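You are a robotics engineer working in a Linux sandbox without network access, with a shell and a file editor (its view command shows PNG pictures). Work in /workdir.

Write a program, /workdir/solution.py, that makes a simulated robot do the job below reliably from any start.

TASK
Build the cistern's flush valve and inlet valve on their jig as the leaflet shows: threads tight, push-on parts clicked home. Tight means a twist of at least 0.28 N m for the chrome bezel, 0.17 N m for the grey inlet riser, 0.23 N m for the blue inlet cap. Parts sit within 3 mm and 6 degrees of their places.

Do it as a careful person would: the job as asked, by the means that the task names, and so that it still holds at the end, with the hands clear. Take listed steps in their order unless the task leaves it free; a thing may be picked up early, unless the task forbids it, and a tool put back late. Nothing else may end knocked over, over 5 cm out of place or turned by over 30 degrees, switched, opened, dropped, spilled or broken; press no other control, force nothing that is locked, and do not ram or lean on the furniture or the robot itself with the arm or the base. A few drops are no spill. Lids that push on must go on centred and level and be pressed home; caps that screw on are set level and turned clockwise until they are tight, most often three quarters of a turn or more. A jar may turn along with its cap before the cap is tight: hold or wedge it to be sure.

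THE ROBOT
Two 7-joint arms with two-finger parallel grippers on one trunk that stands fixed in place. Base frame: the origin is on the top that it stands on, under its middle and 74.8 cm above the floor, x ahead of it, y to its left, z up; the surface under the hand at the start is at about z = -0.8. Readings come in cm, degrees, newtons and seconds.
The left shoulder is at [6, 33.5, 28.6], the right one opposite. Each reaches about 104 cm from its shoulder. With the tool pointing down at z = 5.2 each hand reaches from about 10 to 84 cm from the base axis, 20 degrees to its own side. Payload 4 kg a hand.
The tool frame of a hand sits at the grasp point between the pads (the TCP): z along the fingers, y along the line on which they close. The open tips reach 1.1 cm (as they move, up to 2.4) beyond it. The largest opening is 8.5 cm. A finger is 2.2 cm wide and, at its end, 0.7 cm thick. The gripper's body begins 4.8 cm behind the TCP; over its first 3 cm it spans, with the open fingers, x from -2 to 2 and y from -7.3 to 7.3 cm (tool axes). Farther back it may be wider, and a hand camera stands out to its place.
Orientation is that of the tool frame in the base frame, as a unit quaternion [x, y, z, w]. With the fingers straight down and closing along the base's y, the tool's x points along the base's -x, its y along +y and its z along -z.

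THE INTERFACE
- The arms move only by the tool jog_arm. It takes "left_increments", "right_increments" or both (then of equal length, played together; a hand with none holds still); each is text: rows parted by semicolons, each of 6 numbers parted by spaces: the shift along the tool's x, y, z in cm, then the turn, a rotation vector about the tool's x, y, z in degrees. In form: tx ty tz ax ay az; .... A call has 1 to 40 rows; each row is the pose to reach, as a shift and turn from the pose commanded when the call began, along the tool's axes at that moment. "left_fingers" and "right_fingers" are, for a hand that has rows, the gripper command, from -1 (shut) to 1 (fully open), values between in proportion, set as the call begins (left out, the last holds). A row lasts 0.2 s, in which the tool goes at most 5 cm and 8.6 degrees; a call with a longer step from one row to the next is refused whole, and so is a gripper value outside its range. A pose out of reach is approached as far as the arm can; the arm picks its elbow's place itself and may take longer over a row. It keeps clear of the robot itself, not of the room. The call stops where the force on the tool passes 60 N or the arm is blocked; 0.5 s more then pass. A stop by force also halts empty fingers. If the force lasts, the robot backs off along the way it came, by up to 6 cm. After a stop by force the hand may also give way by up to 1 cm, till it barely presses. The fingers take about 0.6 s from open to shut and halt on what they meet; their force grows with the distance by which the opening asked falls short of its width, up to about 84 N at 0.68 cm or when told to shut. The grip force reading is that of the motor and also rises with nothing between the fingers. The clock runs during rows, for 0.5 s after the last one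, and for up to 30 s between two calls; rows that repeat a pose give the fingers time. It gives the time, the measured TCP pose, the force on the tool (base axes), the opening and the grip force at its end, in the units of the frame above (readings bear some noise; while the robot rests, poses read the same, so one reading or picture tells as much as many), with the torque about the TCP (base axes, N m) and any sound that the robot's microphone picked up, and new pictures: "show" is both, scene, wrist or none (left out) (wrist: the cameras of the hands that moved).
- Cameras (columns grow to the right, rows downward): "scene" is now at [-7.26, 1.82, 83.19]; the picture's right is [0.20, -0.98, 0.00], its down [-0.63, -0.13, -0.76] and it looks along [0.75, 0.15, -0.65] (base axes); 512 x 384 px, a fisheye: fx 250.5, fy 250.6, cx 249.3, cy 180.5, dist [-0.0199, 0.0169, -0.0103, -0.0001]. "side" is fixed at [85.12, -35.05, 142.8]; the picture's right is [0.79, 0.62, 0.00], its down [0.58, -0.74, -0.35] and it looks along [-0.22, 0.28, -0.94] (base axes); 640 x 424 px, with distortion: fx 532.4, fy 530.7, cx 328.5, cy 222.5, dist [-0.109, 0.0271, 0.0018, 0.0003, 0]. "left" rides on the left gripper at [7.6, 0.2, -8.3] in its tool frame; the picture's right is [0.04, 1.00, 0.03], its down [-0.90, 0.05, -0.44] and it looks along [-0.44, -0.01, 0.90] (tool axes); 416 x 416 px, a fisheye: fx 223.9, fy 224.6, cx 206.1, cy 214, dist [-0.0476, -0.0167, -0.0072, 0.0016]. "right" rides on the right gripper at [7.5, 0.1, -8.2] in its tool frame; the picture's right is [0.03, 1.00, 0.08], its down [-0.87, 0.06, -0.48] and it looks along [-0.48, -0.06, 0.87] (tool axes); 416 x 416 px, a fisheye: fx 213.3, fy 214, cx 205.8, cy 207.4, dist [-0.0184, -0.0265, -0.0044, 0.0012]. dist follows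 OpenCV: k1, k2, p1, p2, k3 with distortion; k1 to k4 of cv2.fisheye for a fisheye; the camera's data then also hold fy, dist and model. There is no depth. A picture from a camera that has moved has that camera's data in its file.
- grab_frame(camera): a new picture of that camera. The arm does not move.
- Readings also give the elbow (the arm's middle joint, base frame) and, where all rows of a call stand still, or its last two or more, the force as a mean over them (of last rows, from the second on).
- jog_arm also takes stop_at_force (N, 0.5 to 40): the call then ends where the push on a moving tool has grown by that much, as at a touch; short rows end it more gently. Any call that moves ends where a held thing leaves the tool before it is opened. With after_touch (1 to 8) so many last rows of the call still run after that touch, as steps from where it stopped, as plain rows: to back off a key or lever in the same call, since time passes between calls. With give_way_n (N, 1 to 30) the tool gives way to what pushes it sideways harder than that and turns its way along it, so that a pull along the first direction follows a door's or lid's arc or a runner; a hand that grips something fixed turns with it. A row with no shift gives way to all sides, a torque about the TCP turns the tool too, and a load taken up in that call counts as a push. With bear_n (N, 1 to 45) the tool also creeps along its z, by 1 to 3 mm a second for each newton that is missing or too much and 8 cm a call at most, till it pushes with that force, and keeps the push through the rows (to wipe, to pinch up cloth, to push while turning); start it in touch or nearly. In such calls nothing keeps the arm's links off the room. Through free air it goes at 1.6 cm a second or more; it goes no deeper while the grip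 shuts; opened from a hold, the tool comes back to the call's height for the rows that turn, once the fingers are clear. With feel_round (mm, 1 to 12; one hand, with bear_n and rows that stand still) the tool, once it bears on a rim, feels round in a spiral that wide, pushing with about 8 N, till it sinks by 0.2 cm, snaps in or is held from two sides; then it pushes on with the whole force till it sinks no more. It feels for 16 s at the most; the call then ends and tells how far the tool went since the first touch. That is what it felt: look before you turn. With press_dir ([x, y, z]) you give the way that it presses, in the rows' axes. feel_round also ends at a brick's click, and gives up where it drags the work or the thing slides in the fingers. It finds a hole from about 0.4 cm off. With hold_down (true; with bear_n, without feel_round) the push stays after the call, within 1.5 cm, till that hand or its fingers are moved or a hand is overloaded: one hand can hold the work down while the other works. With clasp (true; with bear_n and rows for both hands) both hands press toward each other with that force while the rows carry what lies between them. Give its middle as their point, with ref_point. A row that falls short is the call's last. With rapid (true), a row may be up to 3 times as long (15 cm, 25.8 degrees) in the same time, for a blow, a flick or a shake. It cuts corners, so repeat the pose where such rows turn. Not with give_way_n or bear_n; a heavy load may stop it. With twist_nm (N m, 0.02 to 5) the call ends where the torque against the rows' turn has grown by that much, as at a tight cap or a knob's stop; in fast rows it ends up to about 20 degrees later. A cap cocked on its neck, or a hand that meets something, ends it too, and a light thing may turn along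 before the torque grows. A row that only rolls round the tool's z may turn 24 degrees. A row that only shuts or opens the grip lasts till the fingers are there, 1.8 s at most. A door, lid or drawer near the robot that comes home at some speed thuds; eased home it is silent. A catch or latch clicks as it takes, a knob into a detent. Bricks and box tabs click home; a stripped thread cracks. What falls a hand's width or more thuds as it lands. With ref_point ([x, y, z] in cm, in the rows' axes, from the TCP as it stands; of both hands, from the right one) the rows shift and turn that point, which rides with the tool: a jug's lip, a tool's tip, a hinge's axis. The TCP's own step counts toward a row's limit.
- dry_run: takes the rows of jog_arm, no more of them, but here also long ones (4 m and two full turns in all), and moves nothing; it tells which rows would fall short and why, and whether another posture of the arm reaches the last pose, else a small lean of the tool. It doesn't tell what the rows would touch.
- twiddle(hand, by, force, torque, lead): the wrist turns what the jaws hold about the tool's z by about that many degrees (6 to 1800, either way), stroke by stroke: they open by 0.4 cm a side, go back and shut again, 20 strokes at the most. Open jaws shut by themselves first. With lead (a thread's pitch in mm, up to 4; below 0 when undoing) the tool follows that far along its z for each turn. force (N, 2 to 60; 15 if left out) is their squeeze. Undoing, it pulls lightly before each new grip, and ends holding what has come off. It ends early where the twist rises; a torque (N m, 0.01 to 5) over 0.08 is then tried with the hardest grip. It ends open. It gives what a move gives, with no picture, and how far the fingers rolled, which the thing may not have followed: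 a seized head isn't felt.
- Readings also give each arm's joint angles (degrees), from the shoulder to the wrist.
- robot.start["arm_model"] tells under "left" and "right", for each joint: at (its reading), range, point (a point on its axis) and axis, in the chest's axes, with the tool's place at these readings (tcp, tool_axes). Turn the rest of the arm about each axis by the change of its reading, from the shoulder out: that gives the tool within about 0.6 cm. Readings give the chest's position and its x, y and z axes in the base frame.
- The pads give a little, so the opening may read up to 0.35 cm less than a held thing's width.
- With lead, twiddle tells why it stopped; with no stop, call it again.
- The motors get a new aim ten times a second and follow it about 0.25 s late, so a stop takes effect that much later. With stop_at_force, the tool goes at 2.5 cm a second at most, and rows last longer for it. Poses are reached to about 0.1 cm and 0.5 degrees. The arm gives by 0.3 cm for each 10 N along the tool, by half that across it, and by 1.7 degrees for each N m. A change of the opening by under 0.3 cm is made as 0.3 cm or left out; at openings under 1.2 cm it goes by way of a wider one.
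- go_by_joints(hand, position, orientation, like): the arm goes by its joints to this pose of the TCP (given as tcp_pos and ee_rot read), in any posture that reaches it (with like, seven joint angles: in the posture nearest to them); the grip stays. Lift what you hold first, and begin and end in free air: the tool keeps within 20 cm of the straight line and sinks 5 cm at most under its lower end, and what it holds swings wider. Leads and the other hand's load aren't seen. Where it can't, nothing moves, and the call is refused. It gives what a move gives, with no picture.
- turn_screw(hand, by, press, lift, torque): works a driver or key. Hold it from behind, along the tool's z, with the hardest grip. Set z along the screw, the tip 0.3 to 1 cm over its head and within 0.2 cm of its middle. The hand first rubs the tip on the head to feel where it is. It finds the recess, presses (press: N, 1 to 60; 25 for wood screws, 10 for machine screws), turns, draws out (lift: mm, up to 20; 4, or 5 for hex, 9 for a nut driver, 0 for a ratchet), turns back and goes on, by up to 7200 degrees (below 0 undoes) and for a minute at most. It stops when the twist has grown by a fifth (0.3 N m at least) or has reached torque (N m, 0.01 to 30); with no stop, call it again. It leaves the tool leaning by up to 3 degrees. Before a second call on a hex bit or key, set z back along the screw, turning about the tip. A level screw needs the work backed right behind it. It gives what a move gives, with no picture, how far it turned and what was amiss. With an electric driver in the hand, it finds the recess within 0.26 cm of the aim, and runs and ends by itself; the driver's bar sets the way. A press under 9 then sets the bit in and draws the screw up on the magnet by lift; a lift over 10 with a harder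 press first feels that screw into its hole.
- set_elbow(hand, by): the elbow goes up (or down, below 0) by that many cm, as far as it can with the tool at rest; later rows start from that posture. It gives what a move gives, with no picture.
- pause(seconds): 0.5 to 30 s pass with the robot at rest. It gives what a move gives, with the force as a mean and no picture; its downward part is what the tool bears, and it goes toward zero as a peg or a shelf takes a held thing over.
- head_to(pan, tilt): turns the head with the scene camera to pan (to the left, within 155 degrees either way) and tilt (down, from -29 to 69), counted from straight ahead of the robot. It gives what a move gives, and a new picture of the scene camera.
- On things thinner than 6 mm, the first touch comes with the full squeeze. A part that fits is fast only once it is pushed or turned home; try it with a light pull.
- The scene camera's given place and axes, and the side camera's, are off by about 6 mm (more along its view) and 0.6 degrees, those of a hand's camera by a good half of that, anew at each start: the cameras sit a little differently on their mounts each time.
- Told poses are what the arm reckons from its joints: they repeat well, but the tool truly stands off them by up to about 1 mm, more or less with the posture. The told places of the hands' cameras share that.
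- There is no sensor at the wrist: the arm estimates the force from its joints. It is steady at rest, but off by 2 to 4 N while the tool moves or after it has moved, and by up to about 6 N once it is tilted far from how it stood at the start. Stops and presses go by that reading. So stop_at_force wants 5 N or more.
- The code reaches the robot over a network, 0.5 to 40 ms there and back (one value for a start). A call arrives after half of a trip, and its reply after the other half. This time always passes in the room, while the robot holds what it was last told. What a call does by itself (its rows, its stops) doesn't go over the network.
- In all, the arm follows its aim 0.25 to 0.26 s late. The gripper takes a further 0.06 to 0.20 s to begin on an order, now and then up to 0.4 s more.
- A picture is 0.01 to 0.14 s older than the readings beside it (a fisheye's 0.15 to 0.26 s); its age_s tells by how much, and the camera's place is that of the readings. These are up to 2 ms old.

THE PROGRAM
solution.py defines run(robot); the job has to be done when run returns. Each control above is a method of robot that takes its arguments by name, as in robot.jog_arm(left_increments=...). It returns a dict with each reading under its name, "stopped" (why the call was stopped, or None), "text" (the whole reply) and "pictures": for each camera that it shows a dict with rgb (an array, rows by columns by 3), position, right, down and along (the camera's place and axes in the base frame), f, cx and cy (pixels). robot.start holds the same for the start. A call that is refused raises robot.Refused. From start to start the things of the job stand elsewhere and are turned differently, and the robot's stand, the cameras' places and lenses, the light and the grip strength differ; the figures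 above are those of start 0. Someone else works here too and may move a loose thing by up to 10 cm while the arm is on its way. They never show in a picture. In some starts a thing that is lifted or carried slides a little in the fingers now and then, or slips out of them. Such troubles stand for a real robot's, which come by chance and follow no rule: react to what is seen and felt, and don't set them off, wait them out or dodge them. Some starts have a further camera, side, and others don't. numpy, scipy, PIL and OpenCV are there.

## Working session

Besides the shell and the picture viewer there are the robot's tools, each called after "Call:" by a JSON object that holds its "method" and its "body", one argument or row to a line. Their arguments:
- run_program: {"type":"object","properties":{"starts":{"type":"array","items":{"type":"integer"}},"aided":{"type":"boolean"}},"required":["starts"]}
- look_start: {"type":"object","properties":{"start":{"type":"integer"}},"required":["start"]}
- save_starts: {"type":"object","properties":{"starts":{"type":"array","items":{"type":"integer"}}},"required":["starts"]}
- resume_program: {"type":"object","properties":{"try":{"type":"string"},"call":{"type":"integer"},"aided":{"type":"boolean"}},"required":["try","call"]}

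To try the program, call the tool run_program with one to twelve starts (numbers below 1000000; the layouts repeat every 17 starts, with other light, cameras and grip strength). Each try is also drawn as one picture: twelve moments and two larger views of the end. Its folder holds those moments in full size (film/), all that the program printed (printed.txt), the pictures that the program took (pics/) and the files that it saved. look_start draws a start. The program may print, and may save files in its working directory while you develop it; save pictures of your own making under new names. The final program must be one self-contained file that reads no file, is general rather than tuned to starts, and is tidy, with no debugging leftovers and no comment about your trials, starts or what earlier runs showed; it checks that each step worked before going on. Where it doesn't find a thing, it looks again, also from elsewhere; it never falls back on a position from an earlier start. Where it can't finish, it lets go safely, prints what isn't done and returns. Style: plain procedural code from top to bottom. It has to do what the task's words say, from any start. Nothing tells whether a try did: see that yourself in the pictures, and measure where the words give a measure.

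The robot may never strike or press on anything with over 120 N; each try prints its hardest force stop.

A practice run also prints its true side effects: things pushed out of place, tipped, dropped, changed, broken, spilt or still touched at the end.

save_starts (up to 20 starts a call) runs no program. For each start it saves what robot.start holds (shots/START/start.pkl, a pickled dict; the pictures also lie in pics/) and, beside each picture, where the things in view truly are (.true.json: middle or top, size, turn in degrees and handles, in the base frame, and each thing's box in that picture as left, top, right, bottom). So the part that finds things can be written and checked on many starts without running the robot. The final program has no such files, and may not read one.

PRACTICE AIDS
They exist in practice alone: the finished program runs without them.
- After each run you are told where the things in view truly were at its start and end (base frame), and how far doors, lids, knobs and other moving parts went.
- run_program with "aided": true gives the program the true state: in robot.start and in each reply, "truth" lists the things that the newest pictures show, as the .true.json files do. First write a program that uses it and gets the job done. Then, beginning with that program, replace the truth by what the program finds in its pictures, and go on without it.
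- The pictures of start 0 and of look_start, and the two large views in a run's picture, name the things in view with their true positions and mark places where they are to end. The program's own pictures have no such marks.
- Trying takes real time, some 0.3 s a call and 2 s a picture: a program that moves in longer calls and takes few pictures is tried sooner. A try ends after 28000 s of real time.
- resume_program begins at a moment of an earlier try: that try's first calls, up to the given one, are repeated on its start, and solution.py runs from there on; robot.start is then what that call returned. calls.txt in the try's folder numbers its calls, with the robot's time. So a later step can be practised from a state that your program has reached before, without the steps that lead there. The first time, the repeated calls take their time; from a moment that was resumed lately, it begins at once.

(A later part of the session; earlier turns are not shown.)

```bash
cd /workdir/dev; cat p0_head.py p0b_shapes.py p4_room.py p5_parts.py
```

```text
"""Builds the cistern's flush valve and inlet valve on their jig.

Lengths are in cm, angles in degrees, forces in N, all in the robot's base frame.
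"""
import itertools

import cv2
import numpy as np
from scipy import ndimage
from scipy.spatial.transform import Rotation

HANDS = ("left", "right")
UP = np.array([0.0, 0.0, 1.0])

# What the program knows at the moment: robot, last readings, cameras, bench, jig, parts.
world = {}


class Trouble(Exception):
    """A step did not work."""


# ---------------------------------------------------------------- geometry

def unit(v):
    return v / (np.linalg.norm(v, axis=-1, keepdims=True) + 1e-12)


def wrap(angle):
    return (angle + 180.0) % 360.0 - 180.0


def about(axis, angle):
    """Rotation matrix, or a stack of them, about the axis 'x', 'y' or 'z'."""
    vector = np.eye(3)["xyz".index(axis)]
    return Rotation.from_rotvec(np.multiply.outer(angle, vector), degrees=True).as_matrix()


def turned(vector):
    return Rotation.from_rotvec(vector, degrees=True).as_matrix()


def turn_of(matrix):
    return Rotation.from_matrix(matrix).as_rotvec(degrees=True)


def angle_between(a, b):
    return np.degrees(np.arctan2(np.linalg.norm(np.cross(a, b)), np.dot(a, b)))


def swing(a, b):
    """The smallest rotation that takes direction a to direction b."""
    pivot = np.cross(a, b)
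    if np.linalg.norm(pivot) < 1e-9:
        pivot = np.cross(a, [0.6, 0.8, 0.0])
    return turned(unit(pivot) * angle_between(a, b))


def bearing(v):
    return np.degrees(np.arctan2(v[1], v[0]))


def level(angle):
    """The level direction with this bearing."""
    return np.array([np.cos(np.radians(angle)), np.sin(np.radians(angle)), 0.0])


def tool_axes(heading, lean=0.0):
    """Fingers down, the camera's side toward heading; a lean tips the fingers toward it."""
    return about("z", heading) @ np.diag([1.0, -1.0, -1.0]) @ about("y", lean)


def tip_reach(width):
    """How far the finger tips reach beyond the TCP at this opening."""
    return 2.45 - 5.715 * (1.0 - np.sqrt(1.0 - ((width / 2 - 0.55) / 5.715) ** 2))


def other(hand):
    return "left" if hand == "right" else "right"


# ---------------------------------------------------------------- the things' shapes

# Each part as a stack of rings from its foot up: (low, high, inner radius, outer radius).
# All things share one size factor, which is measured on the jig.
RINGS = {
    "gasket": [(0, 0.7, 2.2, 2.87)],
    "seat": [(0, 3.0, 1.0, 1.75), (3.0, 3.8, 1.0, 2.9), (3.8, 4.4, 2.08, 2.4)],
    "seal": [(0, 0.7, 1.05, 1.97)],
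    "tube": [(0, 1.6, 0.65, 0.95), (1.6, 1.9, 0.65, 1.7), (1.9, 10.4, 0.65, 0.95)],
    "float": [(0, 0.15, 1.08, 1.9), (0.15, 3.42, 1.08, 2.05), (3.42, 3.6, 1.08, 1.9)],
    "tower": [(0, 10.0, 2.5, 2.9), (10.0, 10.6, 1.05, 2.9), (10.6, 11.6, 1.05, 1.8)],
    "bezel": [(0, 1.0, 1.85, 2.33), (1.0, 1.3, 0.42, 2.33), (1.3, 1.6, 0.42, 2.7), (1.6, 2.2, 2.38, 2.7)],
    "ring": [(0, 1.5, 1.07, 2.22)],
    "button": [(0, 2.5, 0, 0.32), (2.5, 4.8, 0, 0.97), (4.8, 5.0, 0, 0.82)],
    "riser": [(0, 1.2, 0.7, 1.0), (1.2, 2.2, 0.7, 1.55), (2.2, 5.7, 0.7, 1.0), (5.7, 6.35, 0.7, 1.55),
              (6.35, 13.2, 0.7, 1.0)],
    "cup": [(0, 0.15, 1.2, 2.37), (0.15, 3.8, 1.2, 2.55), (3.8, 4.0, 1.2, 2.37)],
    "filter": [(0, 1.8, 0, 0.62), (1.8, 2.7, 0, 0.98), (2.7, 3.3, 0, 0.26)],
    "diaphragm": [(0, 0.8, 0.34, 0.96)],
    "cap": [(0, 2.8, 1.1, 1.67), (2.8, 3.08, 0, 1.67), (3.08, 3.3, 0, 1.53)],
}

# The jig in its own frame: x from the flush boss to the inlet boss, y toward the leaflet.
# Rings are (x, y, low, high, inner, outer), boxes (x, y, low, high, half length, half width).
FLUSH_X, INLET_X = -4.5, 5.0
JIG = {"rings": [(FLUSH_X, 0, 0.8, 3.33, 1.85, 2.98), (FLUSH_X, 0, 3.33, 3.77, 1.85, 2.07),
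                 (INLET_X, 0, 0.8, 3.33, 1.13, 1.87)],
       "boxes": [(0, 0, 0, 0.8, 9.0, 4.9)]}
RACK = {"rings": [], "boxes": [(0, 0, 0, 3.25, 6.35, 2.3), (0, 0, 0, 0.2, 8.7, 1.1)]}
SHEET = {"rings": [], "boxes": [(0, 15.2, -0.3, 0, 21.0, 15.2)]}
# Half the length and half the depth of the bench's usable top, round the jig.
BENCH = np.array([63.0, 40.0])
# The fully open fingers' pads as the camera sees them, along the tool's y, z and x.
PADS = {"rings": [], "boxes": [(side * 4.64, -0.87, -1.1, 1.07, 0.29, 1.71) for side in (-1, 1)]}


def shape(name):
    return np.array(RINGS[name], float) * world["scale"]


def length(name):
    return shape(name)[-1, 1]


def body_of(name):
    return {"rings": [(0, 0) + ring for ring in RINGS[name]], "boxes": []}


# ---------------------------------------------------------------- the bench and what is fixed on it

def plane_grid(middle, half, cell, height):
    steps = np.arange(-half, half + cell / 2, cell, dtype=np.float32)
    x, y = np.meshgrid(middle[0] + steps, middle[1] + steps)
    return np.dstack([x, y, np.full_like(x, height)])


def plane_map(views, images, grid):
    """The mean at each point of what the views' images hold there."""
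    total, count = 0.0, 0.01
    for view, image in zip(views, images):
        pixels = project(view, grid)
        seen = sample(view["free"], pixels)
        total, count = total + seen * sample(image, pixels), count + seen
    return total / count


def peaks(score, apart, count):
    """Rows and columns of the highest local maxima."""
    rows, columns = np.nonzero((score == ndimage.maximum_filter(score, 2 * apart + 1)) & (score > 0))
    best = np.argsort(-score[rows, columns])[:count]
    return list(zip(rows[best], columns[best]))


def tint(log):
    """Brightness, red over green and green over blue."""
    return log @ np.array([[1 / 3, 1, 0], [1 / 3, -1, 1], [1 / 3, 0, -1]], np.float32)


def measure_wood(views):
    """The bench's colour as one camera sees it."""
    grid = plane_grid((38, 0), 24, 1.0, world["bench"])
    colours = [sample(view["log"], project(view, grid))[in_sight(view, grid, ())] for view in views]
    return np.median(np.vstack(colours), axis=0)


def bare_wood(view):
    off = tint(blur(view["log"], 0.8) - world["wood"][view["hand"]])
    return view["free"] * (np.hypot(off[..., 1], off[..., 2]) < 0.16) * (np.abs(off[..., 0]) < 0.4)


def find_jig(views):
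    """The dark plate with the two bosses: its pose and how well it matches."""
    grid = plane_grid((45, 0), 50, 0.5, world["bench"] + 0.8)
    darkness = [np.clip((world["wood"][v["hand"]][0] - v["log"][..., 0]) / 0.6, 0, 1) for v in views]
    dark = plane_map(views, darkness, grid)
    patch, yaws, scores = plane_grid((0, 0), 14, 0.5, 0), np.arange(0, 180, 7.5), []
    for yaw in yaws:
        beyond = (np.abs(patch @ about("z", yaw))[..., :2] - JIG["boxes"][0][4:]).max(axis=2)
        inside, rim = beyond < -0.3, (beyond > 0) & (beyond < 2.5)
        scores.append(cv2.filter2D(dark, -1, inside / inside.sum() - rim / rim.sum()))
    scores, poses = np.array(scores), []
    for (row, column), flip in itertools.product(peaks(scores.max(axis=0), 12, 3), (0, 180)):
        yaw = yaws[np.argmax(scores[:, row, column])] + flip
        pose = (grid[row, column] - 0.8 * UP, about("z", yaw), world["scale"])
        poses.append(fit(views, JIG, pose, (1, 1, 0.5, 0, 0, 5, 0.03), reaches=(5, 4, 3, 3)))
    return max(poses, key=lambda pose: boss_match(views, pose))


def boss_match(views, pose):
    """How well the jig's outline matches, each view being allowed its own small shift."""
    near = sorted(views, key=lambda v: -len(seen_edges(v, JIG, pose)[0]))[:3]
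    return np.mean([edge_score([v], JIG, fit([v], JIG, pose, (0.4, 0.4, 0.4, 0, 0, 1, 0))) for v in near])


def find_leaflet(views, jig):
    """The sheet that leans behind the jig: where paper lies within its border and wood without."""
    def border(inset):
        points = [(x, inset, 0) for x in np.linspace(-19, 19, 8)]
        return points + [(side * (21 - inset), y, 0) for side in (-1, 1) for y in (2, 6, 10, 14)]

    points = np.array(border(1.0) + border(-1.0)) @ about("x", 60).T
    origins = jig[0] + np.array(list(itertools.product(range(-18, 19), range(11, 28), [0.2]))) @ jig[1].T
    paper = [np.clip((world["wood"][v["hand"]] - v["log"]) @ np.float32([1, 0, -1]) / 0.3, 0, 1) for v in views]
    best_score, best = -np.inf, None
    for yaw, size in itertools.product(range(-15, 16, 3), (0.92, 0.98, 1.04, 1.1)):
        axes = jig[1] @ about("z", yaw)
        found = plane_map(views, paper, origins[:, None] + size * points @ axes.T)
        scores = found[:, :16].mean(axis=1) - found[:, 16:].mean(axis=1)
        if scores.max() > best_score:
            best_score, best = scores.max(), (origins[np.argmax(scores)], axes @ about("x", 60), size)
    return fit(views, SHEET, best, (1, 1, 0.1, 1, 1, 2, 0.03), reaches=(5, 4, 3, 2))


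def find_rack(views, jig, side):
    """The rack that is screwed down beside the jig on this side."""
    guess = (jig[0] + jig[1] @ [25.0 * side, 10.5, 0], jig[1], jig[2])
    return fit(views, RACK, guess, (0.3, 0.3, 0, 0, 0, 0.5, 0))


def solids_of(body, pose):
    solids = [drum(from_body(pose, [x, y, low]), from_body(pose, [x, y, high]), outer * pose[2])
              for x, y, low, high, _, outer in body["rings"]]
    for x, y, low, high, half_x, half_y in body["boxes"]:
        half = np.array([half_x, half_y, (high - low) / 2]) * pose[2]
        solids.append(block(from_body(pose, [x, y, (low + high) / 2]), pose[1], half))
    return solids


def map_room(views, jig):
    """Notes all that stays where it is. The jig stands square in the middle of the bench."""
    sheet, racks = find_leaflet(views, jig), [find_rack(views, jig, side) for side in (-1, 1)]
    world.update(jig=jig, racks=racks, scale=jig[2])
    world["screens"] = [(JIG, jig), (SHEET, sheet)] + [(RACK, rack) for rack in racks]
    solids = [solid for body, pose in world["screens"] for solid in solids_of(body, pose)]
    solids += [block(pose[0], pose[1], np.array([half, 1.1, 0.5]) * pose[2])
               for pose, half in zip([jig] + racks, (11.4, 8.7, 8.7))]
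    stand = (sheet[0], about("z", bearing(sheet[1][:, 0])), sheet[2])
    solids += [block(from_body(stand, [0, 20 - half, 0]), stand[1], np.array([21, half, high]) * sheet[2])
               for half, high in ((8, 6), (5, 16), (2.5, 26))]
    solids += [block(jig[0] + jig[1] @ middle, jig[1], half) for middle, half in
               (([0, 52, 0], [99, 10, 200]), ([75, 0, 0], [10, 99, 200]), ([-80, 0, 0], [10, 99, 30]))]
    world["fixtures"] = solids


def grain_on_bench(view, grid, cell):
    """The wood's grain laid on the bench plane, and where it is usable."""
    grey, wood = view["log"].mean(axis=2), view["wood"]
    rays = grid - view["eye"].astype(np.float32)
    distance = np.linalg.norm(rays, axis=2)
    spread = 0.4 * cell * view["focal"][0] / np.median(distance)
    if spread > 0.6:
        grey = blur(grey * wood, spread) / (blur(wood, spread) + 1e-6)
    pixels = project(view, grid)
    usable = (sample(wood, pixels) > 0.99).astype(np.float32)
    grey = sample(grey, pixels) * usable
    fine, coarse = (blur(grey, s) / (blur(usable, s) + 1e-6) for s in (1.0, 3.0))
    sharp = distance ** 2 / -rays[..., 2] / view["focal"][0] < 3 * cell
    return fine - coarse, cv2.erode(usable, np.ones((3, 3), np.uint8)) * sharp


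def pad_offset(views):
    """How far from their true place one camera's views show the open fingers, along the camera's axes."""
    def pads_in(view, offset):
        return view["tcp"] + view["tool"] @ offset, view["tool"][:, [1, 2, 0]], 1.0

    views = [dict(view, free=np.ones_like(view["free"])) for view in views]
    best = max(itertools.product((-0.1, 0, 0.1), [0], np.arange(-1.2, 1.25, 0.12)),
               key=lambda offset: sum(edge_score([view], PADS, pads_in(view, offset)) for view in views))
    for _ in range(3):
        poses = [fit([v], PADS, pads_in(v, best), (0.2, 0.2, 0.2, 0, 0, 0, 0), reaches=(3, 2, 2)) for v in views]
        best = np.median([(pose[0] - view["tcp"]) @ view["tool"] for view, pose in zip(views, poses)], axis=0)
    return views[0]["tool"] @ best @ views[0]["told_axes"]


def calibrate(views, middle):
    """The error of one camera's mount, and the bench's height.

    They are those at which the views agree on the wood's grain and show the fingers where they are.
    """
    expected = np.r_[np.zeros(6), world["bench"]]
    doubt = np.array([0.3, 0.3, 0.4, 0.35, 0.35, 0.35, 1.0])
    guess = expected.copy()
    for view in views:
        view["wood"] = cv2.erode(bare_wood(view), np.ones((7, 7), np.uint8))
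    for step, cell in enumerate([0.8] * 6 + [0.4] * 6 + [0.2] * 9 + [0.1] * 4):
        grid = plane_grid(middle, min(30, 200 * cell), cell, guess[6])
        for view in views:
            mount(view, guess)
        if step in (16, 19, 22):
            expected[:3], doubt[:3] = guess[:3] - pad_offset(views), 0.003
        prior = np.diag(doubt ** -2)
        grain, weight = np.array([grain_on_bench(view, grid, cell) for view in views]).swapaxes(0, 1)
        weight *= weight.sum(axis=0) >= 2
        mean = (grain * weight).sum(axis=0) / (weight.sum(axis=0) + 1e-6)
        noise = 1.5 * np.median(np.abs(grain - mean)[weight > 0])
        weight /= 1 + ((grain - mean) / (2.5 * noise)) ** 2
        share = weight / (weight.sum(axis=0) + 1e-6)
        mean = (grain * share).sum(axis=0)
        rise_y, rise_x = np.gradient(mean, cell)
        slopes = np.zeros(grain.shape + (7,), np.float32)
        for view, slope in zip(views, slopes):
            rays = grid - view["eye"]
            pull = np.dstack([rise_x, rise_y, -(rise_x * rays[..., 0] + rise_y * rays[..., 1]) / rays[..., 2]])
            slope[:] = np.dstack([-pull @ view["axes"], -np.radians(np.cross(rays, pull) @ view["axes"]), pull[..., 2]])
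        slopes -= (slopes * share[..., None]).sum(axis=0)
        used = weight > 0
        weighted = slopes[used].T * (weight[used] / (12 * noise ** 2)).astype(float)
        guess -= 1.3 * np.linalg.solve(weighted @ slopes[used] + prior,
                                       weighted @ (grain - mean)[used] + prior @ (guess - expected))
    for view in views:
        mount(view, guess)
    return guess[:6], guess[6]


def overview(hand, turn=0):
    """Pictures of the whole bench from high above."""
    side, views = (1 if hand == "left" else -1), []
    for x, y, heading, lean in ((32, 20, 70, 25), (50, 10, 0, 35), (50, 0, -70, 30), (26, 10, -150, 20)):
        travel(hand, np.array([x, side * y, 34.0]), tool_axes(side * (heading + turn), lean))
        views.append(look(hand))
    return views


def close_ups(hand, spot, sides, nearest):
    """Pictures of a spot from those sides that the hand can get to, as near as there is room."""
    outward, views = bearing(spot - world["arms"][hand]["shoulder"]), []
    for heading, wished in sides:
        for lean, farther in itertools.product((wished, 0, 35, 50), (0, 3, 6, 10, 14)):
            axes = tool_axes(outward + heading, lean)
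            position = spot - (nearest + farther) * axes[:, 2]
            posture = inverse(hand, position, axes)
< truncated lines 333-344 >
...oks the bench over, calibrates both hand cameras on it and maps it. Returns the pictures."""
    world["fixtures"] = [block([60, 0, 0], np.eye(3), [42, 70, 29.5])]
    for hand in HANDS:
        glide(hand, np.r_[pose_of(hand)[0][:2], 40.0])
    views = {hand: overview(hand) for hand in HANDS}
    world["wood"] = {hand: measure_wood(views[hand]) for hand in HANDS}
    jig = find_jig(views["left"] + views["right"])
    map_room(views["left"] + views["right"], jig)
    world["fixtures"] += [block([45, 0, 0], np.eye(3), [60, 70, 10.5])]
    world["fixtures"] += [block(rack[0], rack[1], [6, 2, 16]) for rack in world["racks"]]
    heights = []
    for hand in reversed(HANDS):
        views[hand] += close_ups(hand, jig[0], ((-135, 20), (-45, 0), (45, 20), (135, 0)), 14)
        for end in (-45, 45):
            spot = jig[0] + jig[1] @ [end, -5, 0]
            if spot[0] > 20:
                views[hand] += close_ups(hand, spot, [(0, 35)], 26)
        world["mounts"][hand], height = calibrate(views[hand], jig[0])
        heights.append(height)
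    world["bench"] = np.mean(heights)
    views = views["left"] + views["right"]
    jig = (np.r_[jig[0][:2], world["bench"]], jig[1], jig[2])
    for _ in range(4):
        jig = fit(views, JIG, jig, (0.5, 0.5, 0, 0, 0, 2, 0.02), reaches=(6, 4, 3, 2, 1.5, 1.5))
    if edge_score(views, JIG, jig) < 0.3:
        raise Trouble("the jig was not found")
    map_room(views, jig)
    return views


# ---------------------------------------------------------------- finding the parts

# Ranges of log brightness, red over green and green over blue, in light that shows the bench as WOOD.
WOOD = np.array([5.07, 0.16, 0.35])
TINTS = {
    "gasket": [(0, 4.1), (-0.05, 0.3), (-0.05, 0.7)],
    "seat": [(4.4, 5.1), (-0.05, 0.1), (-0.05, 0.12)],
    "seal": [(4, 4.9), (0.7, 2), (-0.7, 0.85)],
    "tube": [(4.8, 6), (0, 0.13), (0, 0.26)],
    "float": [(3.6, 5), (-1, -0.15), (-1, -0.2)],
    "tower": [(4.8, 6), (0, 0.13), (0, 0.26)],
    "bezel": [(4.4, 6), (-0.05, 0.13), (-0.05, 0.26)],
    "ring": [(4.1, 5.4), (-2, -0.25), (-0.1, 0.3)],
    "button": [(3.8, 5.3), (-1, -0.2), (0.3, 2)],
    "riser": [(4.3, 5), (0, 0.12), (0, 0.18)],
    "cup": [(0, 4.3), (-0.05, 0.2), (-0.05, 0.35)],
    "filter": [(4.1, 5.3), (0, 0.32), (0.55, 3)],
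    "diaphragm": [(3.9, 5), (0.42, 0.9), (0.35, 3)],
    "cap": [(3.8, 5), (-1, -0.15), (-1, -0.25)],
}

# How far the axis is from upright when a part lies on its side; the limp gasket never does.
LYING = {"seat": 69, "seal": 90, "tube": 95, "float": 90, "tower": 90, "bezel": 80, "ring": 90, "button": 90,
         "riser": 92, "cup": 90, "filter": 78, "diaphragm": 90, "cap": 90}
STEMMED = ("tube", "button", "riser", "filter")

# From close by, a cap on its head shows all the edges of an upright one; the bezel's reflections fake edges.
UPSIDE_DOWN_ODDS = {"cap": 1.05, "bezel": 0.75}

# The most distinct parts are sought first, so that later ones are not mistaken for them.
SEARCH_ORDER = ("seal", "ring", "float", "cap", "button", "cup", "seat", "tube", "tower", "riser", "diaphragm",
                "filter", "gasket", "bezel")


def score_of(part):
    return part["score"]


def either_way_up(name):
    return len(RINGS[name]) == 1


def other_way_up(name, part):
    return dict(part, foot=part["foot"] + length(name) * part["axis"], axis=-part["axis"])


def flesh(name, axis):
    """Points spread through the thick sections of the part with this axis, counted from its foot."""
    rings, k = shape(name)[shape(name)[:, 3] > 0.8], np.arange(36)
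    low, high, inner, outer = rings[k % len(rings)].T
    radius, along = 0.35 * inner + 0.65 * outer, low + (high - low) * (0.1 + 0.8 * (k * 0.29 % 1))
    return np.c_[radius * np.cos(2.4 * k), radius * np.sin(2.4 * k), along] @ swing(UP, axis).T


def waist(name):
    """The height of the middle of the part's bulk."""
    low, high, _, outer = shape(name).T
    return np.average((low + high) / 2, weights=(high - low) * outer ** 2)


def middle_of(name, part):
    return part["foot"] + waist(name) * part["axis"]


def likeness(view, name):
    """For each pixel, from 0 to 1, how much it has the part's colour rather than the bench's."""
    wood = tint(world["wood"][view["hand"]])
    colour = tint(blur(view["log"], 0.6))
    unlike_wood = 1 - np.exp(-(((colour - wood) / np.float32([0.7, 0.12, 0.15])) ** 2).sum(axis=2))
    # What tinges the bench may be the light, which tinges the part too, or the wood itself.
    casts = np.float32((wood - WOOD) * [[1, 0.5, 0.6], [1, 0.1, 0.1]])
    low, high = np.float32(TINTS[name]).T
    excess = colour - np.clip(colour, low + casts.min(axis=0), high + casts.max(axis=0))
    return unlike_wood * np.exp(-((excess / np.float32([0.2, 0.08, 0.1])) ** 2).sum(axis=2))


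def stands_over(body, pose, spots):
    return np.all(np.abs(to_body(pose, spots))[..., :2] < body["boxes"][0][4:], axis=-1)


def on_rack(spots):
    return sum(stands_over(RACK, rack, spots) for rack in world["racks"]) > 0


def resting(name, spots, axis):
    """The foot of a part that rests with its middle over these spots: on the bench, the jig's plate or a rack."""
    rings = shape(name)
    lowest = (rings[:, :2] * axis[2] - rings[:, 3:] * np.hypot(axis[0], axis[1])).min()
    shelf = RACK["boxes"][0][3] * world["scale"]
    if axis[2] > 0.99 and name in STEMMED:
        shelf -= rings[0, 1]
    ground = JIG["boxes"][0][3] * world["scale"] * stands_over(JIG, world["jig"], spots)
    ground = ground + shelf * on_rack(spots)
    feet = spots - waist(name) * axis
    feet[..., 2] = world["bench"] + ground - lowest
    return feet


def within_bench(spots):
    """How far the spots lie within the bench's edges."""
    origin, axes, _ = world["jig"]
    return (BENCH - np.abs((spots - origin) @ axes)[..., :2]).min(axis=-1)


def on_open_bench(spots):
    """Which spots are on the bench and under neither the leaflet nor the robot."""
    sheet = world["screens"][1][1]
    from_sheet = (spots - sheet[0]) @ about("z", bearing(sheet[1][:, 0])) / sheet[2]
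    free = (within_bench(spots) > 0) & ((np.abs(from_sheet[..., 0]) > 21) | (from_sheet[..., 1] < 0))
    for hand in HANDS:
        free &= np.abs(spots - world["arms"][hand]["shoulder"])[..., :2].max(axis=-1) > 6
    return free & (np.hypot(spots[..., 0], spots[..., 1]) > 6)


def screens_for(name):
    return world["screens"] + [(body_of(n), pose_from(part)) for n, part in world["parts"].items() if n != name]


def best_views(views, point, screens, count):
    clear = [view for view in views if in_sight(view, point[None], screens)[0]]
    return sorted(clear, key=lambda view: np.linalg.norm(view["eye"] - point))[:count]


def rim_map(views, grid, cell, radius):
    """For each point of a level grid, how clearly the views show a circle of this radius round it."""
    total, count = 0.0, 0.5
    for view in views:
        pixels = project(view, grid)
        flat = blur(sample(view["log"], pixels), 0.7)
        dx, dy = cv2.Sobel(flat, cv2.CV_32F, 1, 0) / 8, cv2.Sobel(flat, cv2.CV_32F, 0, 1) / 8
        xx, yy, xy = (np.einsum("ijk,ijk->ij", a, b) for a, b in ((dx, dx), (dy, dy), (dx, dy)))
        seen = sample(view["free"], pixels)
        total, count = total + seen / (xx + yy + 0.035 ** 2) * np.array([xx - yy, 2 * xy]), count + seen
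    x, y, _ = np.moveaxis(plane_grid((0, 0), cell * (radius // cell + 3), cell, 0), 2, 0)
    ring = np.exp(-((np.hypot(x, y) - radius) / cell) ** 2)
    ring /= ring.sum() * (x * x + y * y + 1e-6)
    return sum(cv2.filter2D(field / count, -1, ring * way) for field, way in zip(total, (x * x - y * y, 2 * x * y)))


def standing_places(name, views, images, middle, half, axis):
    """Places with the axis straight up or down at which the part's widest rim shows."""
    rings = shape(name)
    radius, along = max((r, z * axis[2]) for low, high, _, r in rings for z in (low, high))
    if name in ("tube", "riser") and axis[2] > 0:
        radius, along = rings[-1, 3], length(name)
    feet = resting(name, plane_grid(middle, half, 0.25, 0), axis).astype(np.float32)
    rims = feet + np.float32(along * UP)
    colour = blur(plane_map(views, images, rims[::2, ::2]), 1.4 * radius)
    score = rim_map(views, rims, 0.25, radius) * np.minimum(0.05 + cv2.resize(colour, rims.shape[1::-1]), 0.25)
    return [{"foot": feet[peak].astype(float), "axis": axis} for peak in peaks(score * on_open_bench(feet), 4, 12)]


def lying_places(name, views, images, middle, half, screens):
    """Places on its side, round the patches of its colour, at which the part's outline shows."""
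    tilt, radius, found = np.radians(LYING[name]), shape(name)[:, 3].max(), []
    axes = [level(yaw) * np.sin(tilt) + UP * np.cos(tilt) for yaw in range(0, 180 if either_way_up(name) else 360, 12)]
    grid = middle_of(name, {"foot": resting(name, plane_grid(middle, half, 0.5, 0), axes[0]), "axis": axes[0]})
    colour = plane_map(views, images, grid)
    patches = (blur(colour, 1.2 * radius) - 0.8 * blur(colour, 4 * radius)) * on_open_bench(grid)
    for peak in peaks(patches, 8, 8):
        near = best_views(views, grid[peak], screens, 3)
        if not near or patches[peak] < 0.3 * patches.max():
            continue
        spots = plane_grid(grid[peak], 0.6 + length(name) / 5, 0.25, 0).reshape(-1, 3)
        for axis in axes:
            feet = resting(name, spots, axis)
            central = {"foot": feet[len(feet) // 2], "axis": axis}
            matches = []
            for view in near:
                points, _, normals = seen_edges(view, body_of(name), pose_from(central), screens, 5.0)
                matches.append(edge_match(view, project(view, points + (feet - central["foot"])[:, None]), normals))
            scores = np.hstack(matches).sum(axis=1) / (np.hstack(matches).shape[1] + 5)
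            best = np.argsort(-scores)[:30]
            scores = scores[best] * plane_map(views, images, feet[best, None] + flesh(name, axis)).mean(axis=1)
            found.append({"foot": feet[best[np.argmax(scores)]], "axis": axis, "score": scores.max()})
    return sorted(found, key=score_of)[-10:]


def settle(name, part, views, screens, spread=0.4):
    """The resting part's place moved onto the edges in the views, with a score from 0 to 1."""
    middle = middle_of(name, part)
    lying = abs(part["axis"][2]) < 0.9
    reach = np.clip(spread * views[0]["focal"][0] / np.linalg.norm(views[0]["eye"] - middle), 2.5, 8)
    pose = fit(views, body_of(name), pose_from(part), (spread, spread, 0.03, 0, 0, 10 * lying, 0), screens,
               pivot=middle, reaches=(reach, 0.8 * reach, 0.5 * reach + 1, 2, 1.5))
    return {"foot": pose[0], "axis": pose[1][:, 2], "score": edge_score(views, body_of(name), pose, screens)}


def colour_share(name, part, views, images):
    return plane_map(views, images, part["foot"] + flesh(name, part["axis"])).mean()


def overlap(name, part, screens):
    """The share of the part that would be inside something else."""
    points = part["foot"] + flesh(name, part["axis"])
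    solids = [solid for body, pose in screens if body != RACK for solid in solids_of(body, pose)]
    return np.mean(gaps(np.c_[points, np.zeros(len(points))], solids).min(axis=0) < 0)


def rate(name, place, views, images, screens):
    """A place settled on the views and scored by outline and colour."""
    near = best_views(views, middle_of(name, place), screens, 8 if name == "tower" else 4)
    if not near or overlap(name, place, screens) > 0.12:
        return dict(place, score=0.0)
    part = settle(name, place, near, screens)
    share = colour_share(name, part, views, images) + 0.15 * (name == "bezel")
    part["score"] *= min(0.15 + 3 * share, 0.7 + 0.4 * share) * max(0.0, 1 - 3 * overlap(name, part, screens))
    if name == "diaphragm" and on_rack(part["foot"]):
        # The holes in the orange racks look much like it.
        part["score"] *= 0.65
    part["score"] *= bool(on_open_bench(middle_of(name, part)) and best_views(near, middle_of(name, part), screens, 1))
    return part


def variants(name, part, views):
    """Places nearby for which this one may have been mistaken."""
    foot, axis = part["foot"], part["axis"]
    if abs(axis[2]) > 0.9:
        places = [{"foot": foot + 0.5 * level(way), "axis": axis} for way in (0, 90, 180, 270)]
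        if name in STEMMED and on_rack(foot) and len(views) > 2:
            places.append({"foot": foot + 0.7 * UP, "axis": axis})
        return places
    places = [{"foot": foot + by * axis * [1, 1, 0], "axis": axis} for by in (-1, -0.5, 0.5, 1)]
    return places + [{"foot": foot + (length(name) + by) * axis * [1, 1, 0], "axis": axis * [-1, -1, 1]}
                     for by in (-1, 0, 1) if not either_way_up(name)]


def polish(name, part, views, images, screens):
    for _ in range(3):
        best = max((rate(name, place, views, images, screens) for place in variants(name, part, views)), key=score_of)
        if best["score"] < part["score"] + 0.01:
            break
        part = best
    return part


def right_way_round(tower, views):
    """The lying tower with its neck, which has few edges, at that end where the views show less of the bench."""
    shoulder, top, inner, _ = shape("tower")[-1]
    neck = np.array([inner * level(way) + (top - 0.3) * UP for way in range(0, 360, 30)])
    wood = [bare_wood(view) for view in views]
    reverse = dict(tower, foot=tower["foot"] + shoulder * tower["axis"], axis=-tower["axis"])
    return min(tower, reverse, key=lambda p: plane_map(views, wood, p["foot"] + neck @ swing(UP, p["axis"]).T).sum())


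def search(name, views, middle, half, but=None):
    """The part's likeliest place within half of middle, but for one spot: standing, lying or upside down. Or None."""
    images, screens, best = [likeness(view, name) for view in views], screens_for(name), {"score": 0.22}
    ways = [(UP, 1.0)] + [(None, 0.95)] * (name in LYING)
    ways += [(-UP, UPSIDE_DOWN_ODDS.get(name, 0.9) - 0.12 * (half > 20))] * (not either_way_up(name))
    for axis, odds in ways:
        if best["score"] > 0.55 and odds < 1:
            continue
        if axis is None:
            places = lying_places(name, views, images, middle, half, screens)
        else:
            places = standing_places(name, views, images, middle, half, axis)
        places = [place for place in places if but is None or np.linalg.norm(middle_of(name, place) - but) > 3]
        rated = sorted((rate(name, place, views, images, screens) for place in places), key=score_of, reverse=True)
        for rank, part in enumerate(rated[:5]):
            if rank < 2 and part["score"] > 0.5 * best["score"] or axis is UP and best["score"] < 0.5:
                part = polish(name, part, views, images, screens)
                best = max(best, dict(part, score=odds * part["score"]), key=score_of)
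    if "foot" not in best:
        return None
    return right_way_round(best, views) if name == "tower" and abs(best["axis"][2]) < 0.5 else best
```

```bash
cd /workdir/dev; cat p6_plan.py p7_handle.py
```

```text
# ---------------------------------------------------------------- planning grips

# The leaflet's steps in their order: each part's boss, and the height of its foot once it is home.
HOMES = {
    "gasket": (FLUSH_X, 3.4), "seat": (FLUSH_X, 1.32), "seal": (FLUSH_X, 5.15), "tube": (FLUSH_X, 4.3),
    "float": (FLUSH_X, 6.2), "tower": (FLUSH_X, 5.15), "bezel": (FLUSH_X, 15.55), "ring": (FLUSH_X, 17.2),
    "button": (FLUSH_X, 14.65), "riser": (INLET_X, 2.05), "cup": (INLET_X, 8.42), "filter": (INLET_X, 13.45),
    "diaphragm": (INLET_X, 16.15), "cap": (INLET_X, 14.15),
}

# The radius at which a part is gripped, the height of the finger tips in a grip along its axis, the height of
# the pads' middle in any other grip, and by how much the opening asked falls short of its width.
# The limp gasket is not squeezed, but taken from within on the backs of the opening fingers.
GRIPS = {
    "gasket": (1.6, 0, 0.4, 0), "seat": (2.9, 3.05, 3.4, 1), "seal": (1.97, 0, 0.4, 0.3),
    "tube": (0.95, 6.0, 5.8, 1), "float": (2.1, 2.3, 2.0, 1), "tower": (2.9, 6.8, 6.8, 1),
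    "bezel": (2.7, 0.6, 1.75, 1), "ring": (2.25, 0.7, 1.0, 1), "button": (1.0, 3.4, 3.75, 1),
    "riser": (1.0, 10.5, 9.0, 1), "cup": (2.6, 1.5, 2.2, 1), "filter": (1.0, 1.9, 2.25, 1),
    "diaphragm": (1.0, 0, 0.45, 0.3), "cap": (1.7, 1.0, 1.8, 1),
}

LIMP = ("gasket", "seal")
RUBBER = LIMP + ("diaphragm",)
FLAT = ("seal", "bezel", "ring", "diaphragm")
STUBBY = ("float", "ring", "cup", "cap")

# The least gap that the hand keeps from other things: as a rule, and where there is no other way.
ROOM, NO_ROOM = 0.15, -0.05


def home_of(name):
    boss, height = HOMES[name]
    return {"foot": from_body(world["jig"], [boss, 0, height]), "axis": UP}


def loose_parts():
    return [name for name in world["parts"] if name not in world["mounted"]]


def heights_of(name, part):
    """The heights of the part's lowest and highest points."""
    rings, axis = shape(name), part["axis"]
    centres, spread = part["foot"][2] + rings[:, :2] * axis[2], rings[:, 3:] * np.hypot(axis[0], axis[1])
    return (centres - spread).min(), (centres + spread).max()


def in_tool(part, position, axes):
    return {"foot": (part["foot"] - position) @ axes, "axis": part["axis"] @ axes}


def grip_positions(name, part, axes):
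    """Where the TCP can grip the part with the tool in these axes, each with the part's width there.

    The pads' lowest corners stay just clear of the ground.
    A lying part may also be taken shallower, by its stem or by its two ends.
    """
    radius, tips, middle = np.array(GRIPS[name][:3]) * world["scale"]
    if part["axis"] @ axes[:, 2] < -0.999:
        return [(part["foot"] + (tips + tip_reach(2 * radius)) * part["axis"], 2 * radius)]
    holds, found = [(radius, middle, 9.0)], []
    floor = heights_of(name, part)[0] + (0.0 if name in RUBBER else 0.17)
    if abs(part["axis"] @ axes[:, 1]) > 0.9:
        holds = [(length(name) / 2, length(name) / 2, 9.0)]
    elif abs(part["axis"][2]) < 0.9:
        _, high, _, stem = shape(name)[0]
        holds += [(stem, 0.4 * high, 9.0)] * (name in ("button", "filter")) + [(radius, middle, 0.3)]
    for radius, along, deepest in holds:
        touch = part["foot"] + along * part["axis"]
        bite = min(deepest, touch[2] - floor - (radius + 1.15) * abs(axes[2, 1]))
        across = min(1.1, bite / ((1 if name == "seal" else 2) * abs(axes[2, 0]) + 1e-6))
        depth = min(1.3, (bite - across * abs(axes[2, 0])) / -axes[2, 2])
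        if bite > 0.25:
            offset = [np.sign(axes[2, 0]) * (1.1 - across), 0, depth - tip_reach(2 * radius)]
            found.append((touch + axes @ offset, 2 * radius))
    return found


def stroke(hand, position, axes, rise, load, solids):
    """A straight way down to a pose, with the fingers as far off the load as there is room.

    Its score grows with the room, and falls with lean, awkward joints and likeness to postures that led to trouble.
    None if it cannot be gone.
    """
    low = inverse(hand, position, axes)
    high = None if low is None else inverse(hand, position + rise * UP, axes)
    if high is None or np.abs(high - low).max() > 20 + 3 * rise:
        return None
    limbs = limb_balls(hand, [low, high])
    limb_gap = min(gaps(limbs, solids).min(), over_bench(limbs)) - 1.0
    if limb_gap < world["room"]:
        return None
    solids = [solid for solid in solids if np.linalg.norm(solid[0] - position) < 32 + np.linalg.norm(solid[2])]
    spots, best = position + np.outer(np.linspace(0, rise, int(rise) + 2), UP), None
    width = load["width"]
    for side in (-0.85,) if load["name"] == "gasket" else (0.9, 0.4):
        balls = placed(np.vstack([hand_balls(width), hand_balls(width + 2 * side)]), spots, axes)
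        gap = min(gaps(balls, solids).min(), limb_gap, over_bench(balls[balls[:, 3] > 1]))
        score = min(gap, 0.4) + min(gap, 1.0) + 0.1 * min(gap, 4.0) + 0.6 * side - 3 * axes[2, 2] - (low[6] / 220) ** 4
        score -= 0.5 * np.exp(-(low[5] / 20) ** 2) + 0.5 * np.exp(-(high[3] / 35) ** 2)
        score -= 0.8 * sum(np.abs(high - posture).max() < 25 for posture in world["shunned"])
        if gap >= world["room"] and over_bench(balls) > -0.1 and (best is None or score > best["score"]):
            best = {"hand": hand, "position": position, "axes": axes, "rise": rise, "width": width + 2 * side,
                    "joints": low, "score": score}
        if gap > 0.7:
            break
    return best


def ways_to_hold(load, tilt):
    """Tool axes all round the vertical that hold the load with its axis so far from upright."""
    now = tool_axes(0) @ load["axis"]
    wanted = level(bearing(now)) * np.sin(np.radians(tilt)) + UP * np.cos(np.radians(tilt))
    return about("z", np.arange(0, 360, 15)) @ swing(now, wanted) @ tool_axes(0)


def entry_height(name):
    """How far above its home the part's foot is level with the top of all that is built on its boss before it."""
    boss, home = HOMES[name]
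    earlier = list(HOMES)[:list(HOMES).index(name)]
    tops = [HOMES[n][1] + RINGS[n][-1][1] for n in earlier if HOMES[n][0] == boss]
    return (max(tops + [ring[3] for ring in JIG["rings"] if ring[0] == boss]) - home) * world["scale"]


def plan_mounting(hand, load):
    """The best stroke that takes the load down to its home, or None."""
    name = load["name"]
    foot = home_of(name)["foot"]
    solids = [solid for solid in obstacles(hand, [name]) if np.linalg.norm((solid[0] - foot)[:2]) > 1]
    strokes = [stroke(hand, foot - axes @ load["foot"], axes, entry_height(name) + 2.0, load, solids)
               for axes in ways_to_hold(load, 0)]
    return max(filter(None, strokes), key=score_of, default=None)


def free_spots(name):
    """The roomiest spots of the bench that both hands reach from above."""
    grid = plane_grid((35, 0), 30, 1.0, world["bench"] + 1.0)
    balls = np.c_[grid.reshape(-1, 3), np.zeros(grid.size // 3)]
    bosses = [from_body(world["jig"], [x, 0, 0]) for x in (FLUSH_X, INLET_X)]
    solids = obstacles("left", [name]) + [drum(boss, boss + UP, 7.0) for boss in bosses]
    room = np.min([gaps(balls + [0, 0, up, 0], solids) for up in (0, 2.5)], axis=(0, 1)).reshape(grid.shape[:2])
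    room = np.minimum(room, within_bench(grid) - 5)
    out = np.array([np.linalg.norm((grid - arm["shoulder"])[..., :2], axis=2) for arm in world["arms"].values()])
    score = (np.minimum(room, 9) + 0.1 * room - out.max(axis=0) / 30) * (out.min(axis=0) > 26) * (out.max(axis=0) < 66)
    return [grid[peak].astype(float) for peak in peaks(score * (room > 4), 3, 5)]


def plan_setting_down(hand, load, tilt, spots, may_drop):
    """The best stroke that sets the load down at this tilt on the first spot that allows it, or None.

    If the pads stand out below a load that may drop, it is let go just above the bench.
    """
    name = load["name"]
    solids = obstacles(hand, [name])
    for above, spot in itertools.product([0.0] + [0.7] * may_drop, spots):
        strokes = [stroke(hand, resting(name, spot, axes @ load["axis"]) - axes @ load["foot"] + above * UP,
                          axes, 7.0, load, solids) for axes in ways_to_hold(load, tilt) if axes[2, 2] < -0.25]
        if any(strokes):
            return dict(max(filter(None, strokes), key=score_of), spot=spot)
    return None


def grips(name, leans, rolls=(0,)):
    """The strokes with these leans that grip a loose part, the best first."""
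    part, found = world["parts"][name], []
    if abs(part["axis"][2]) > 0.9:
        ways = [(heading, 0, 0.0) for heading in range(0, 360, 10)]
    else:
        ways = [(bearing(part["axis"]) + turn, roll, abs(roll) / 30) for turn in (0, 180) for roll in rolls]
        ways += [(bearing(part["axis"]) + turn, 0, 1.0) for turn in (90, 270) if name in STUBBY]
    low, high = heights_of(name, part)
    for hand in HANDS:
        solids = obstacles(hand, [name])
        for (heading, roll, cost), lean in itertools.product(ways, leans):
            axes = turned(roll * part["axis"]) @ tool_axes(heading, lean)
            for rank, (position, width) in enumerate(grip_positions(name, part, axes)):
                load = dict(in_tool(part, position, axes), name=name, width=width)
                grip = stroke(hand, position, axes, 3.0 + min(high - low, 4.5), load, solids)
                if grip:
                    found.append(dict(grip, load=load, score=grip["score"] - cost - 0.7 * rank))
                    break
    return sorted(found, key=score_of, reverse=True)


def plan_direct(name):
    """The best grip from straight above with which the part can go on to its home, or None."""
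    if world["parts"][name]["axis"][2] < 0.9:
        return None
    found, plans = grips(name, [0]), []
    for hand in HANDS:
        grip = next((grip for grip in found if grip["hand"] == hand), None)
        mounting = grip and plan_mounting(hand, grip["load"])
        if mounting:
            plans.append(dict(grip, score=grip["score"] + mounting["score"]))
    return max(plans, key=score_of, default=None)


def plan_drag(name):
    """A leaning grip, with a shift along the bench to where upright fingers get at the part. Or None."""
    part, plans = world["parts"][name], []
    found, skin = grips(name, (15, 25, -15, -25)), part_balls(name, part["foot"], part["axis"])
    solids = {hand: obstacles(hand, [name]) for hand in HANDS}
    for far, way in itertools.product((4, 8), range(0, 360, 20)):
        path = np.outer(np.arange(1, far + 1), level(way))
        if gaps(placed(skin, path, np.eye(3)), solids["left"]).min() < 0:
            continue
        world["parts"][name] = dict(part, foot=part["foot"] + path[-1])
        upright = grips(name, [0])
        world["parts"][name] = part
        for grip in found[:12] if upright else ():
            hand, axes = grip["hand"], grip["axes"]
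            if all(stroke(hand, grip["position"] + by, axes, grip["rise"], grip["load"], solids[hand]) for by in path):
                plans.append(dict(grip, drag=path[-1], score=grip["score"] + upright[0]["score"] - far / 20))
                break
    return max(plans, key=score_of, default=None)


def plan_transfer(name):
    """A grip with which the part can be stood on a free spot, or failing that laid there. Or None.

    Leaning fingers cannot lift the gasket, so they drag it.
    """
    spots = free_spots(name)
    found = name in LIMP and world["parts"][name]["axis"][2] > 0.9 and grips(name, (0, 5, -5))
    if name == "gasket" and not found:
        return plan_drag(name)
    found = found or grips(name, (0, 15, 25, 35, 45, 55, 65, -15, -25, -35, -45), (0, -15, 15, -30, 30))
    # A flat part that is let go aslant tips onto its face.
    for tilt in [0] + [25] * (name in FLAT) + ([LYING[name]] if name in LYING else []):
        plans, tried = [], set()
        for grip in found:
            kind = (grip["hand"],) + tuple(np.round(grip["load"]["axis"], 2))
            if kind not in tried and len(plans) < 4:
                tried.add(kind)
                down = plan_setting_down(grip["hand"], grip["load"], tilt, spots, may_drop=tilt > 45)
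                if down:
                    plans.append(dict(grip, tilt=tilt, score=grip["score"] + down["score"]))
        if plans:
            return max(plans, key=score_of)
    return None


def parts_on(name):
    """The loose parts that stand on this one or hang over it."""
    solids = part_solids(name, world["parts"][name]["foot"], world["parts"][name]["axis"])
    drops = -np.outer(np.arange(0, 6, 0.3), UP)
    return [n for n in loose_parts() if n != name and gaps(placed(
        part_balls(n, world["parts"][n]["foot"], world["parts"][n]["axis"]), drops, np.eye(3)), solids).min() < -0.3]


def gets_hemmed_in(name):
    """Whether what is built before this part's turn will keep the hands from it."""
    present = world["parts"]
    earlier = list(HOMES)[:list(HOMES).index(name)]
    if not any(np.linalg.norm((present[name]["foot"] - home_of(n)["foot"])[:2]) < 14 for n in earlier):
        return False
    world["parts"] = {**present, **{n: home_of(n) for n in earlier}}
    hemmed_in = not grips(name, [0])
    world["parts"] = present
    return hemmed_in


# ---------------------------------------------------------------- picking up and setting down

def held_part(hand):
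    load, (position, axes) = world["held"][hand], pose_of(hand)
    return {"foot": position + axes @ load["foot"], "axis": axes @ load["axis"]}


def holding(load, part, axes):
    """The pose nearest to these axes in which the tool has the load at the part's place."""
    axes = swing(axes @ load["axis"], part["axis"]) @ axes
    return part["foot"] - axes @ load["foot"], axes


def creep(hand, height, step=0.15):
    """Goes down to this height in small steps. Returns False as soon as a light touch holds the tool up."""
    while aim_of(hand)[0][2] > height + 0.01:
        reply = shift(hand, -min(step, aim_of(hand)[0][2] - height) * UP)
        if reply["stopped"] or pose_of(hand)[0][2] > aim_of(hand)[0][2] + 0.13:
            return False
    return True


def back_off(hand, height):
    """Goes straight up to this height. A touch shifts the arm's aim, so it is taken afresh from the readings."""
    shift(hand, (height - aim_of(hand)[0][2]) * UP, step=1.5)
    world["aims"][hand] = None


def draw_back():
    """Takes the hand straight up to where it came down from."""
    if world["retreat"]:
        hand, height = world["retreat"]
        back_off(hand, max(height, pose_of(hand)[0][2]))


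def lower(hand, position, axes=None, force=7.0):
    """Goes down to a pose or until something is in the way. Returns by how much it fell short."""
    glide(hand, position, axes, step=1.0, stop_at_force=force)
    return pose_of(hand)[0][2] - position[2]


def sight(name, views):
    """The loose part's place as close views show it. Where they fit poorly, it may lie on another face."""
    images, screens = [likeness(view, name) for view in views], screens_for(name)
    part = polish(name, rate(name, world["parts"][name], views, images, screens), views, images, screens)
    rival = part["score"] < 0.5 and search(name, views, middle_of(name, part), 3)
    return rival if rival and rival["score"] > max(part["score"], 0.25) + 0.2 else part


def sight_load(hand, view, carried=True):
    """Measures in a picture how the load sits in the fingers. Once carried, it may have slid or turned in them.

    The gasket is pulled out of round and centres itself on the fingers.
    """
    load, (position, axes) = world["held"][hand], pose_of(hand)
    if load["name"] == "gasket":
        load["foot"] = UP * (load["foot"] @ load["axis"]) / load["axis"][2]
        return 1.0
    body, pose = body_of(load["name"]), pose_from(held_part(hand))
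    pads = position + (tip_reach(load["width"]) - 0.6) * axes[:, 2]
    best = fit([view], body, pose, (0.1, 0.1, 0.02, 0.2, 0.3, 0.2, 0), frame=axes, pivot=pads)
    best_score = edge_score([view], body, best)
    slides = itertools.product((-0.5, 0, 0.5), (0, 0.5), (-7, 0, 7))
    for x, z, turn in slides if carried and load["name"] not in RUBBER else ():
        guess = (pads + axes @ [x, 0, z] + turned(turn * axes[:, 1]) @ (pose[0] - pads),
                 turned(turn * axes[:, 1]) @ pose[1], pose[2])
        guess = fit([view], body, guess, (0.3, 0.1, 0.3, 0.5, 3, 0.5, 0), frame=axes, pivot=pads,
                    reaches=(6, 4, 3, 2, 1.5))
        score = 0.72 * edge_score([view], body, guess) - 0.002 * angle_between(guess[1][:, 2], pose[1][:, 2])
        if score > best_score:
            best, best_score = guess, score
    load.update(in_tool({"foot": best[0], "axis": best[1][:, 2]}, position, axes))
    load["lost"] = load["name"] in RUBBER and best_score < 0.22
    return best_score


def grips_load(hand):
    load = world["held"][hand]
    firm = load["name"] in RUBBER or grip_force(hand) > 5.0
    return firm and abs(opening(hand) - load["width"] + 0.15) < 0.45 and not load.get("lost")


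def check_grip(hand):
    if not grips_load(hand):
        raise Trouble("the fingers do not hold the %s" % world["held"][hand]["name"])


def take_hold(grip):
    """Grips a part, after a look at it from just above."""
    hand, load = grip["hand"], dict(grip["load"])
    name = world["handled"] = load["name"]
    set_fingers(hand, max(grip["width"], 3.5))
    travel(hand, grip["position"] + grip["rise"] * UP, grip["axes"])
    expected, part = world["parts"][name], sight(name, [look(hand)])
    if part["score"] < 0.25:
        raise Trouble("the %s is not where it was" % name)
    world["parts"][name] = part
    if np.linalg.norm(part["foot"] - expected["foot"]) > 1.0 or angle_between(part["axis"], expected["axis"]) > 12:
        raise Trouble("the %s lies otherwise than it seemed" % name)
    position, axes = holding(load, part, grip["axes"])
    glide(hand, position + (grip["rise"] - 2.0) * UP, axes, width=grip["width"], hold=1)
    feel_ground = name in RUBBER and part["axis"] @ axes[:, 2] < -0.999
    if lower(hand, position + 0.15 * feel_ground * UP, axes) > 0.2:
        raise Trouble("something is in the fingers' way at the %s" % name)
    if feel_ground:
        creep(hand, position[2] - 0.9)
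        part["foot"][2] = pose_of(hand)[0][2] - tip_reach(opening(hand))
        position[2] = part["foot"][2] + tip_reach(load["width"] - GRIPS[name][3]) - 0.06 * (name == "gasket")
        glide(hand, position, axes)
    set_fingers(hand, load["width"] - GRIPS[name][3])
    world["held"][hand] = dict(load, **in_tool(part, *pose_of(hand)))
    world["held"][hand]["foot"][1] = -load["axis"][1] * load["width"] / 2
    sight_load(hand, look(hand), carried=False)
    check_grip(hand)
    del world["parts"][name]


def pick(grip):
    take_hold(grip)
    shift(grip["hand"], grip["rise"] * UP, step=1.5)
    check_grip(grip["hand"])


def release(hand, width, rise):
    """Opens the fingers and goes up. The part is noted where it was let go."""
    name, part = world["held"][hand]["name"], held_part(hand)
    del world["held"][hand]
    world["parts"][name] = part
    set_fingers(hand, width)
    shift(hand, rise * UP, step=1.5)


def set_down(hand, tilt):
    """Puts the load on a free spot of the bench, its axis so far from upright."""
    load = world["held"][hand]
    name = load["name"]
    down = plan_setting_down(hand, load, tilt, free_spots(name), may_drop=True)
    if down is None:
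        raise Trouble("there is no place for the %s" % name)
    axis = down["axes"] @ load["axis"]
    place = {"foot": resting(name, down["spot"], axis), "axis": axis}
    travel(hand, down["position"] + down["rise"] * UP, down["axes"])
    glide(hand, down["position"] + 2.0 * UP, down["axes"], step=1.5)
    sight_load(hand, look(hand))
    check_grip(hand)
    if name in LIMP:
        # A limp ring clings to a pad's edge, unless the upright fingers' tips go down past it to the bench.
        load.update(axis=-UP, foot=np.r_[load["foot"][:2], tip_reach(opening(hand)) - 0.1])
    position, axes = holding(load, place, down["axes"])
    glide(hand, position + 0.9 * UP, axes)
    lower(hand, position - 0.1 * UP, axes, 5.0)
    release(hand, down["width"], down["rise"])
    world["parts"][name] = {"foot": resting(name, place["foot"], UP), "axis": UP} if tilt < 45 else place


def hindrances(name):
    """The loose neighbours without which a hand would get at the part."""
    present, here = world["parts"], middle_of(name, world["parts"][name])
    neighbours = sorted(set(loose_parts()) - {name}, key=lambda n: np.linalg.norm(middle_of(n, present[n]) - here))[:4]
    for count in range(1, len(neighbours) + 1):
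        world["parts"] = {n: part for n, part in present.items() if n not in neighbours[:count]}
        free = plan_direct(name) or plan_transfer(name)
        world["parts"] = present
        if free:
            return neighbours[:count][::-1]
    return []


def first_transfer(names):
    return next(filter(None, (plan_transfer(name) for name in names if not parts_on(name))), None)


def put_aside(name):
    """One step toward having the part stand free: moves it to a free spot, or else what is in the way."""
    grip = None
    for room in (ROOM, NO_ROOM):
        world["room"] = room
        grip = grip or first_transfer([name] + parts_on(name)) or first_transfer(hindrances(name))
    world["room"] = ROOM
    if grip is None:
        world["handled"] = (parts_on(name) + [name])[0]
        raise Trouble("no hand can get at the %s" % world["handled"])
    if "drag" in grip:
        take_hold(grip)
        shift(grip["hand"], grip["drag"], step=0.5)
        release(grip["hand"], grip["width"], grip["rise"])
    else:
        pick(grip)
        set_down(grip["hand"], grip["tilt"])
```

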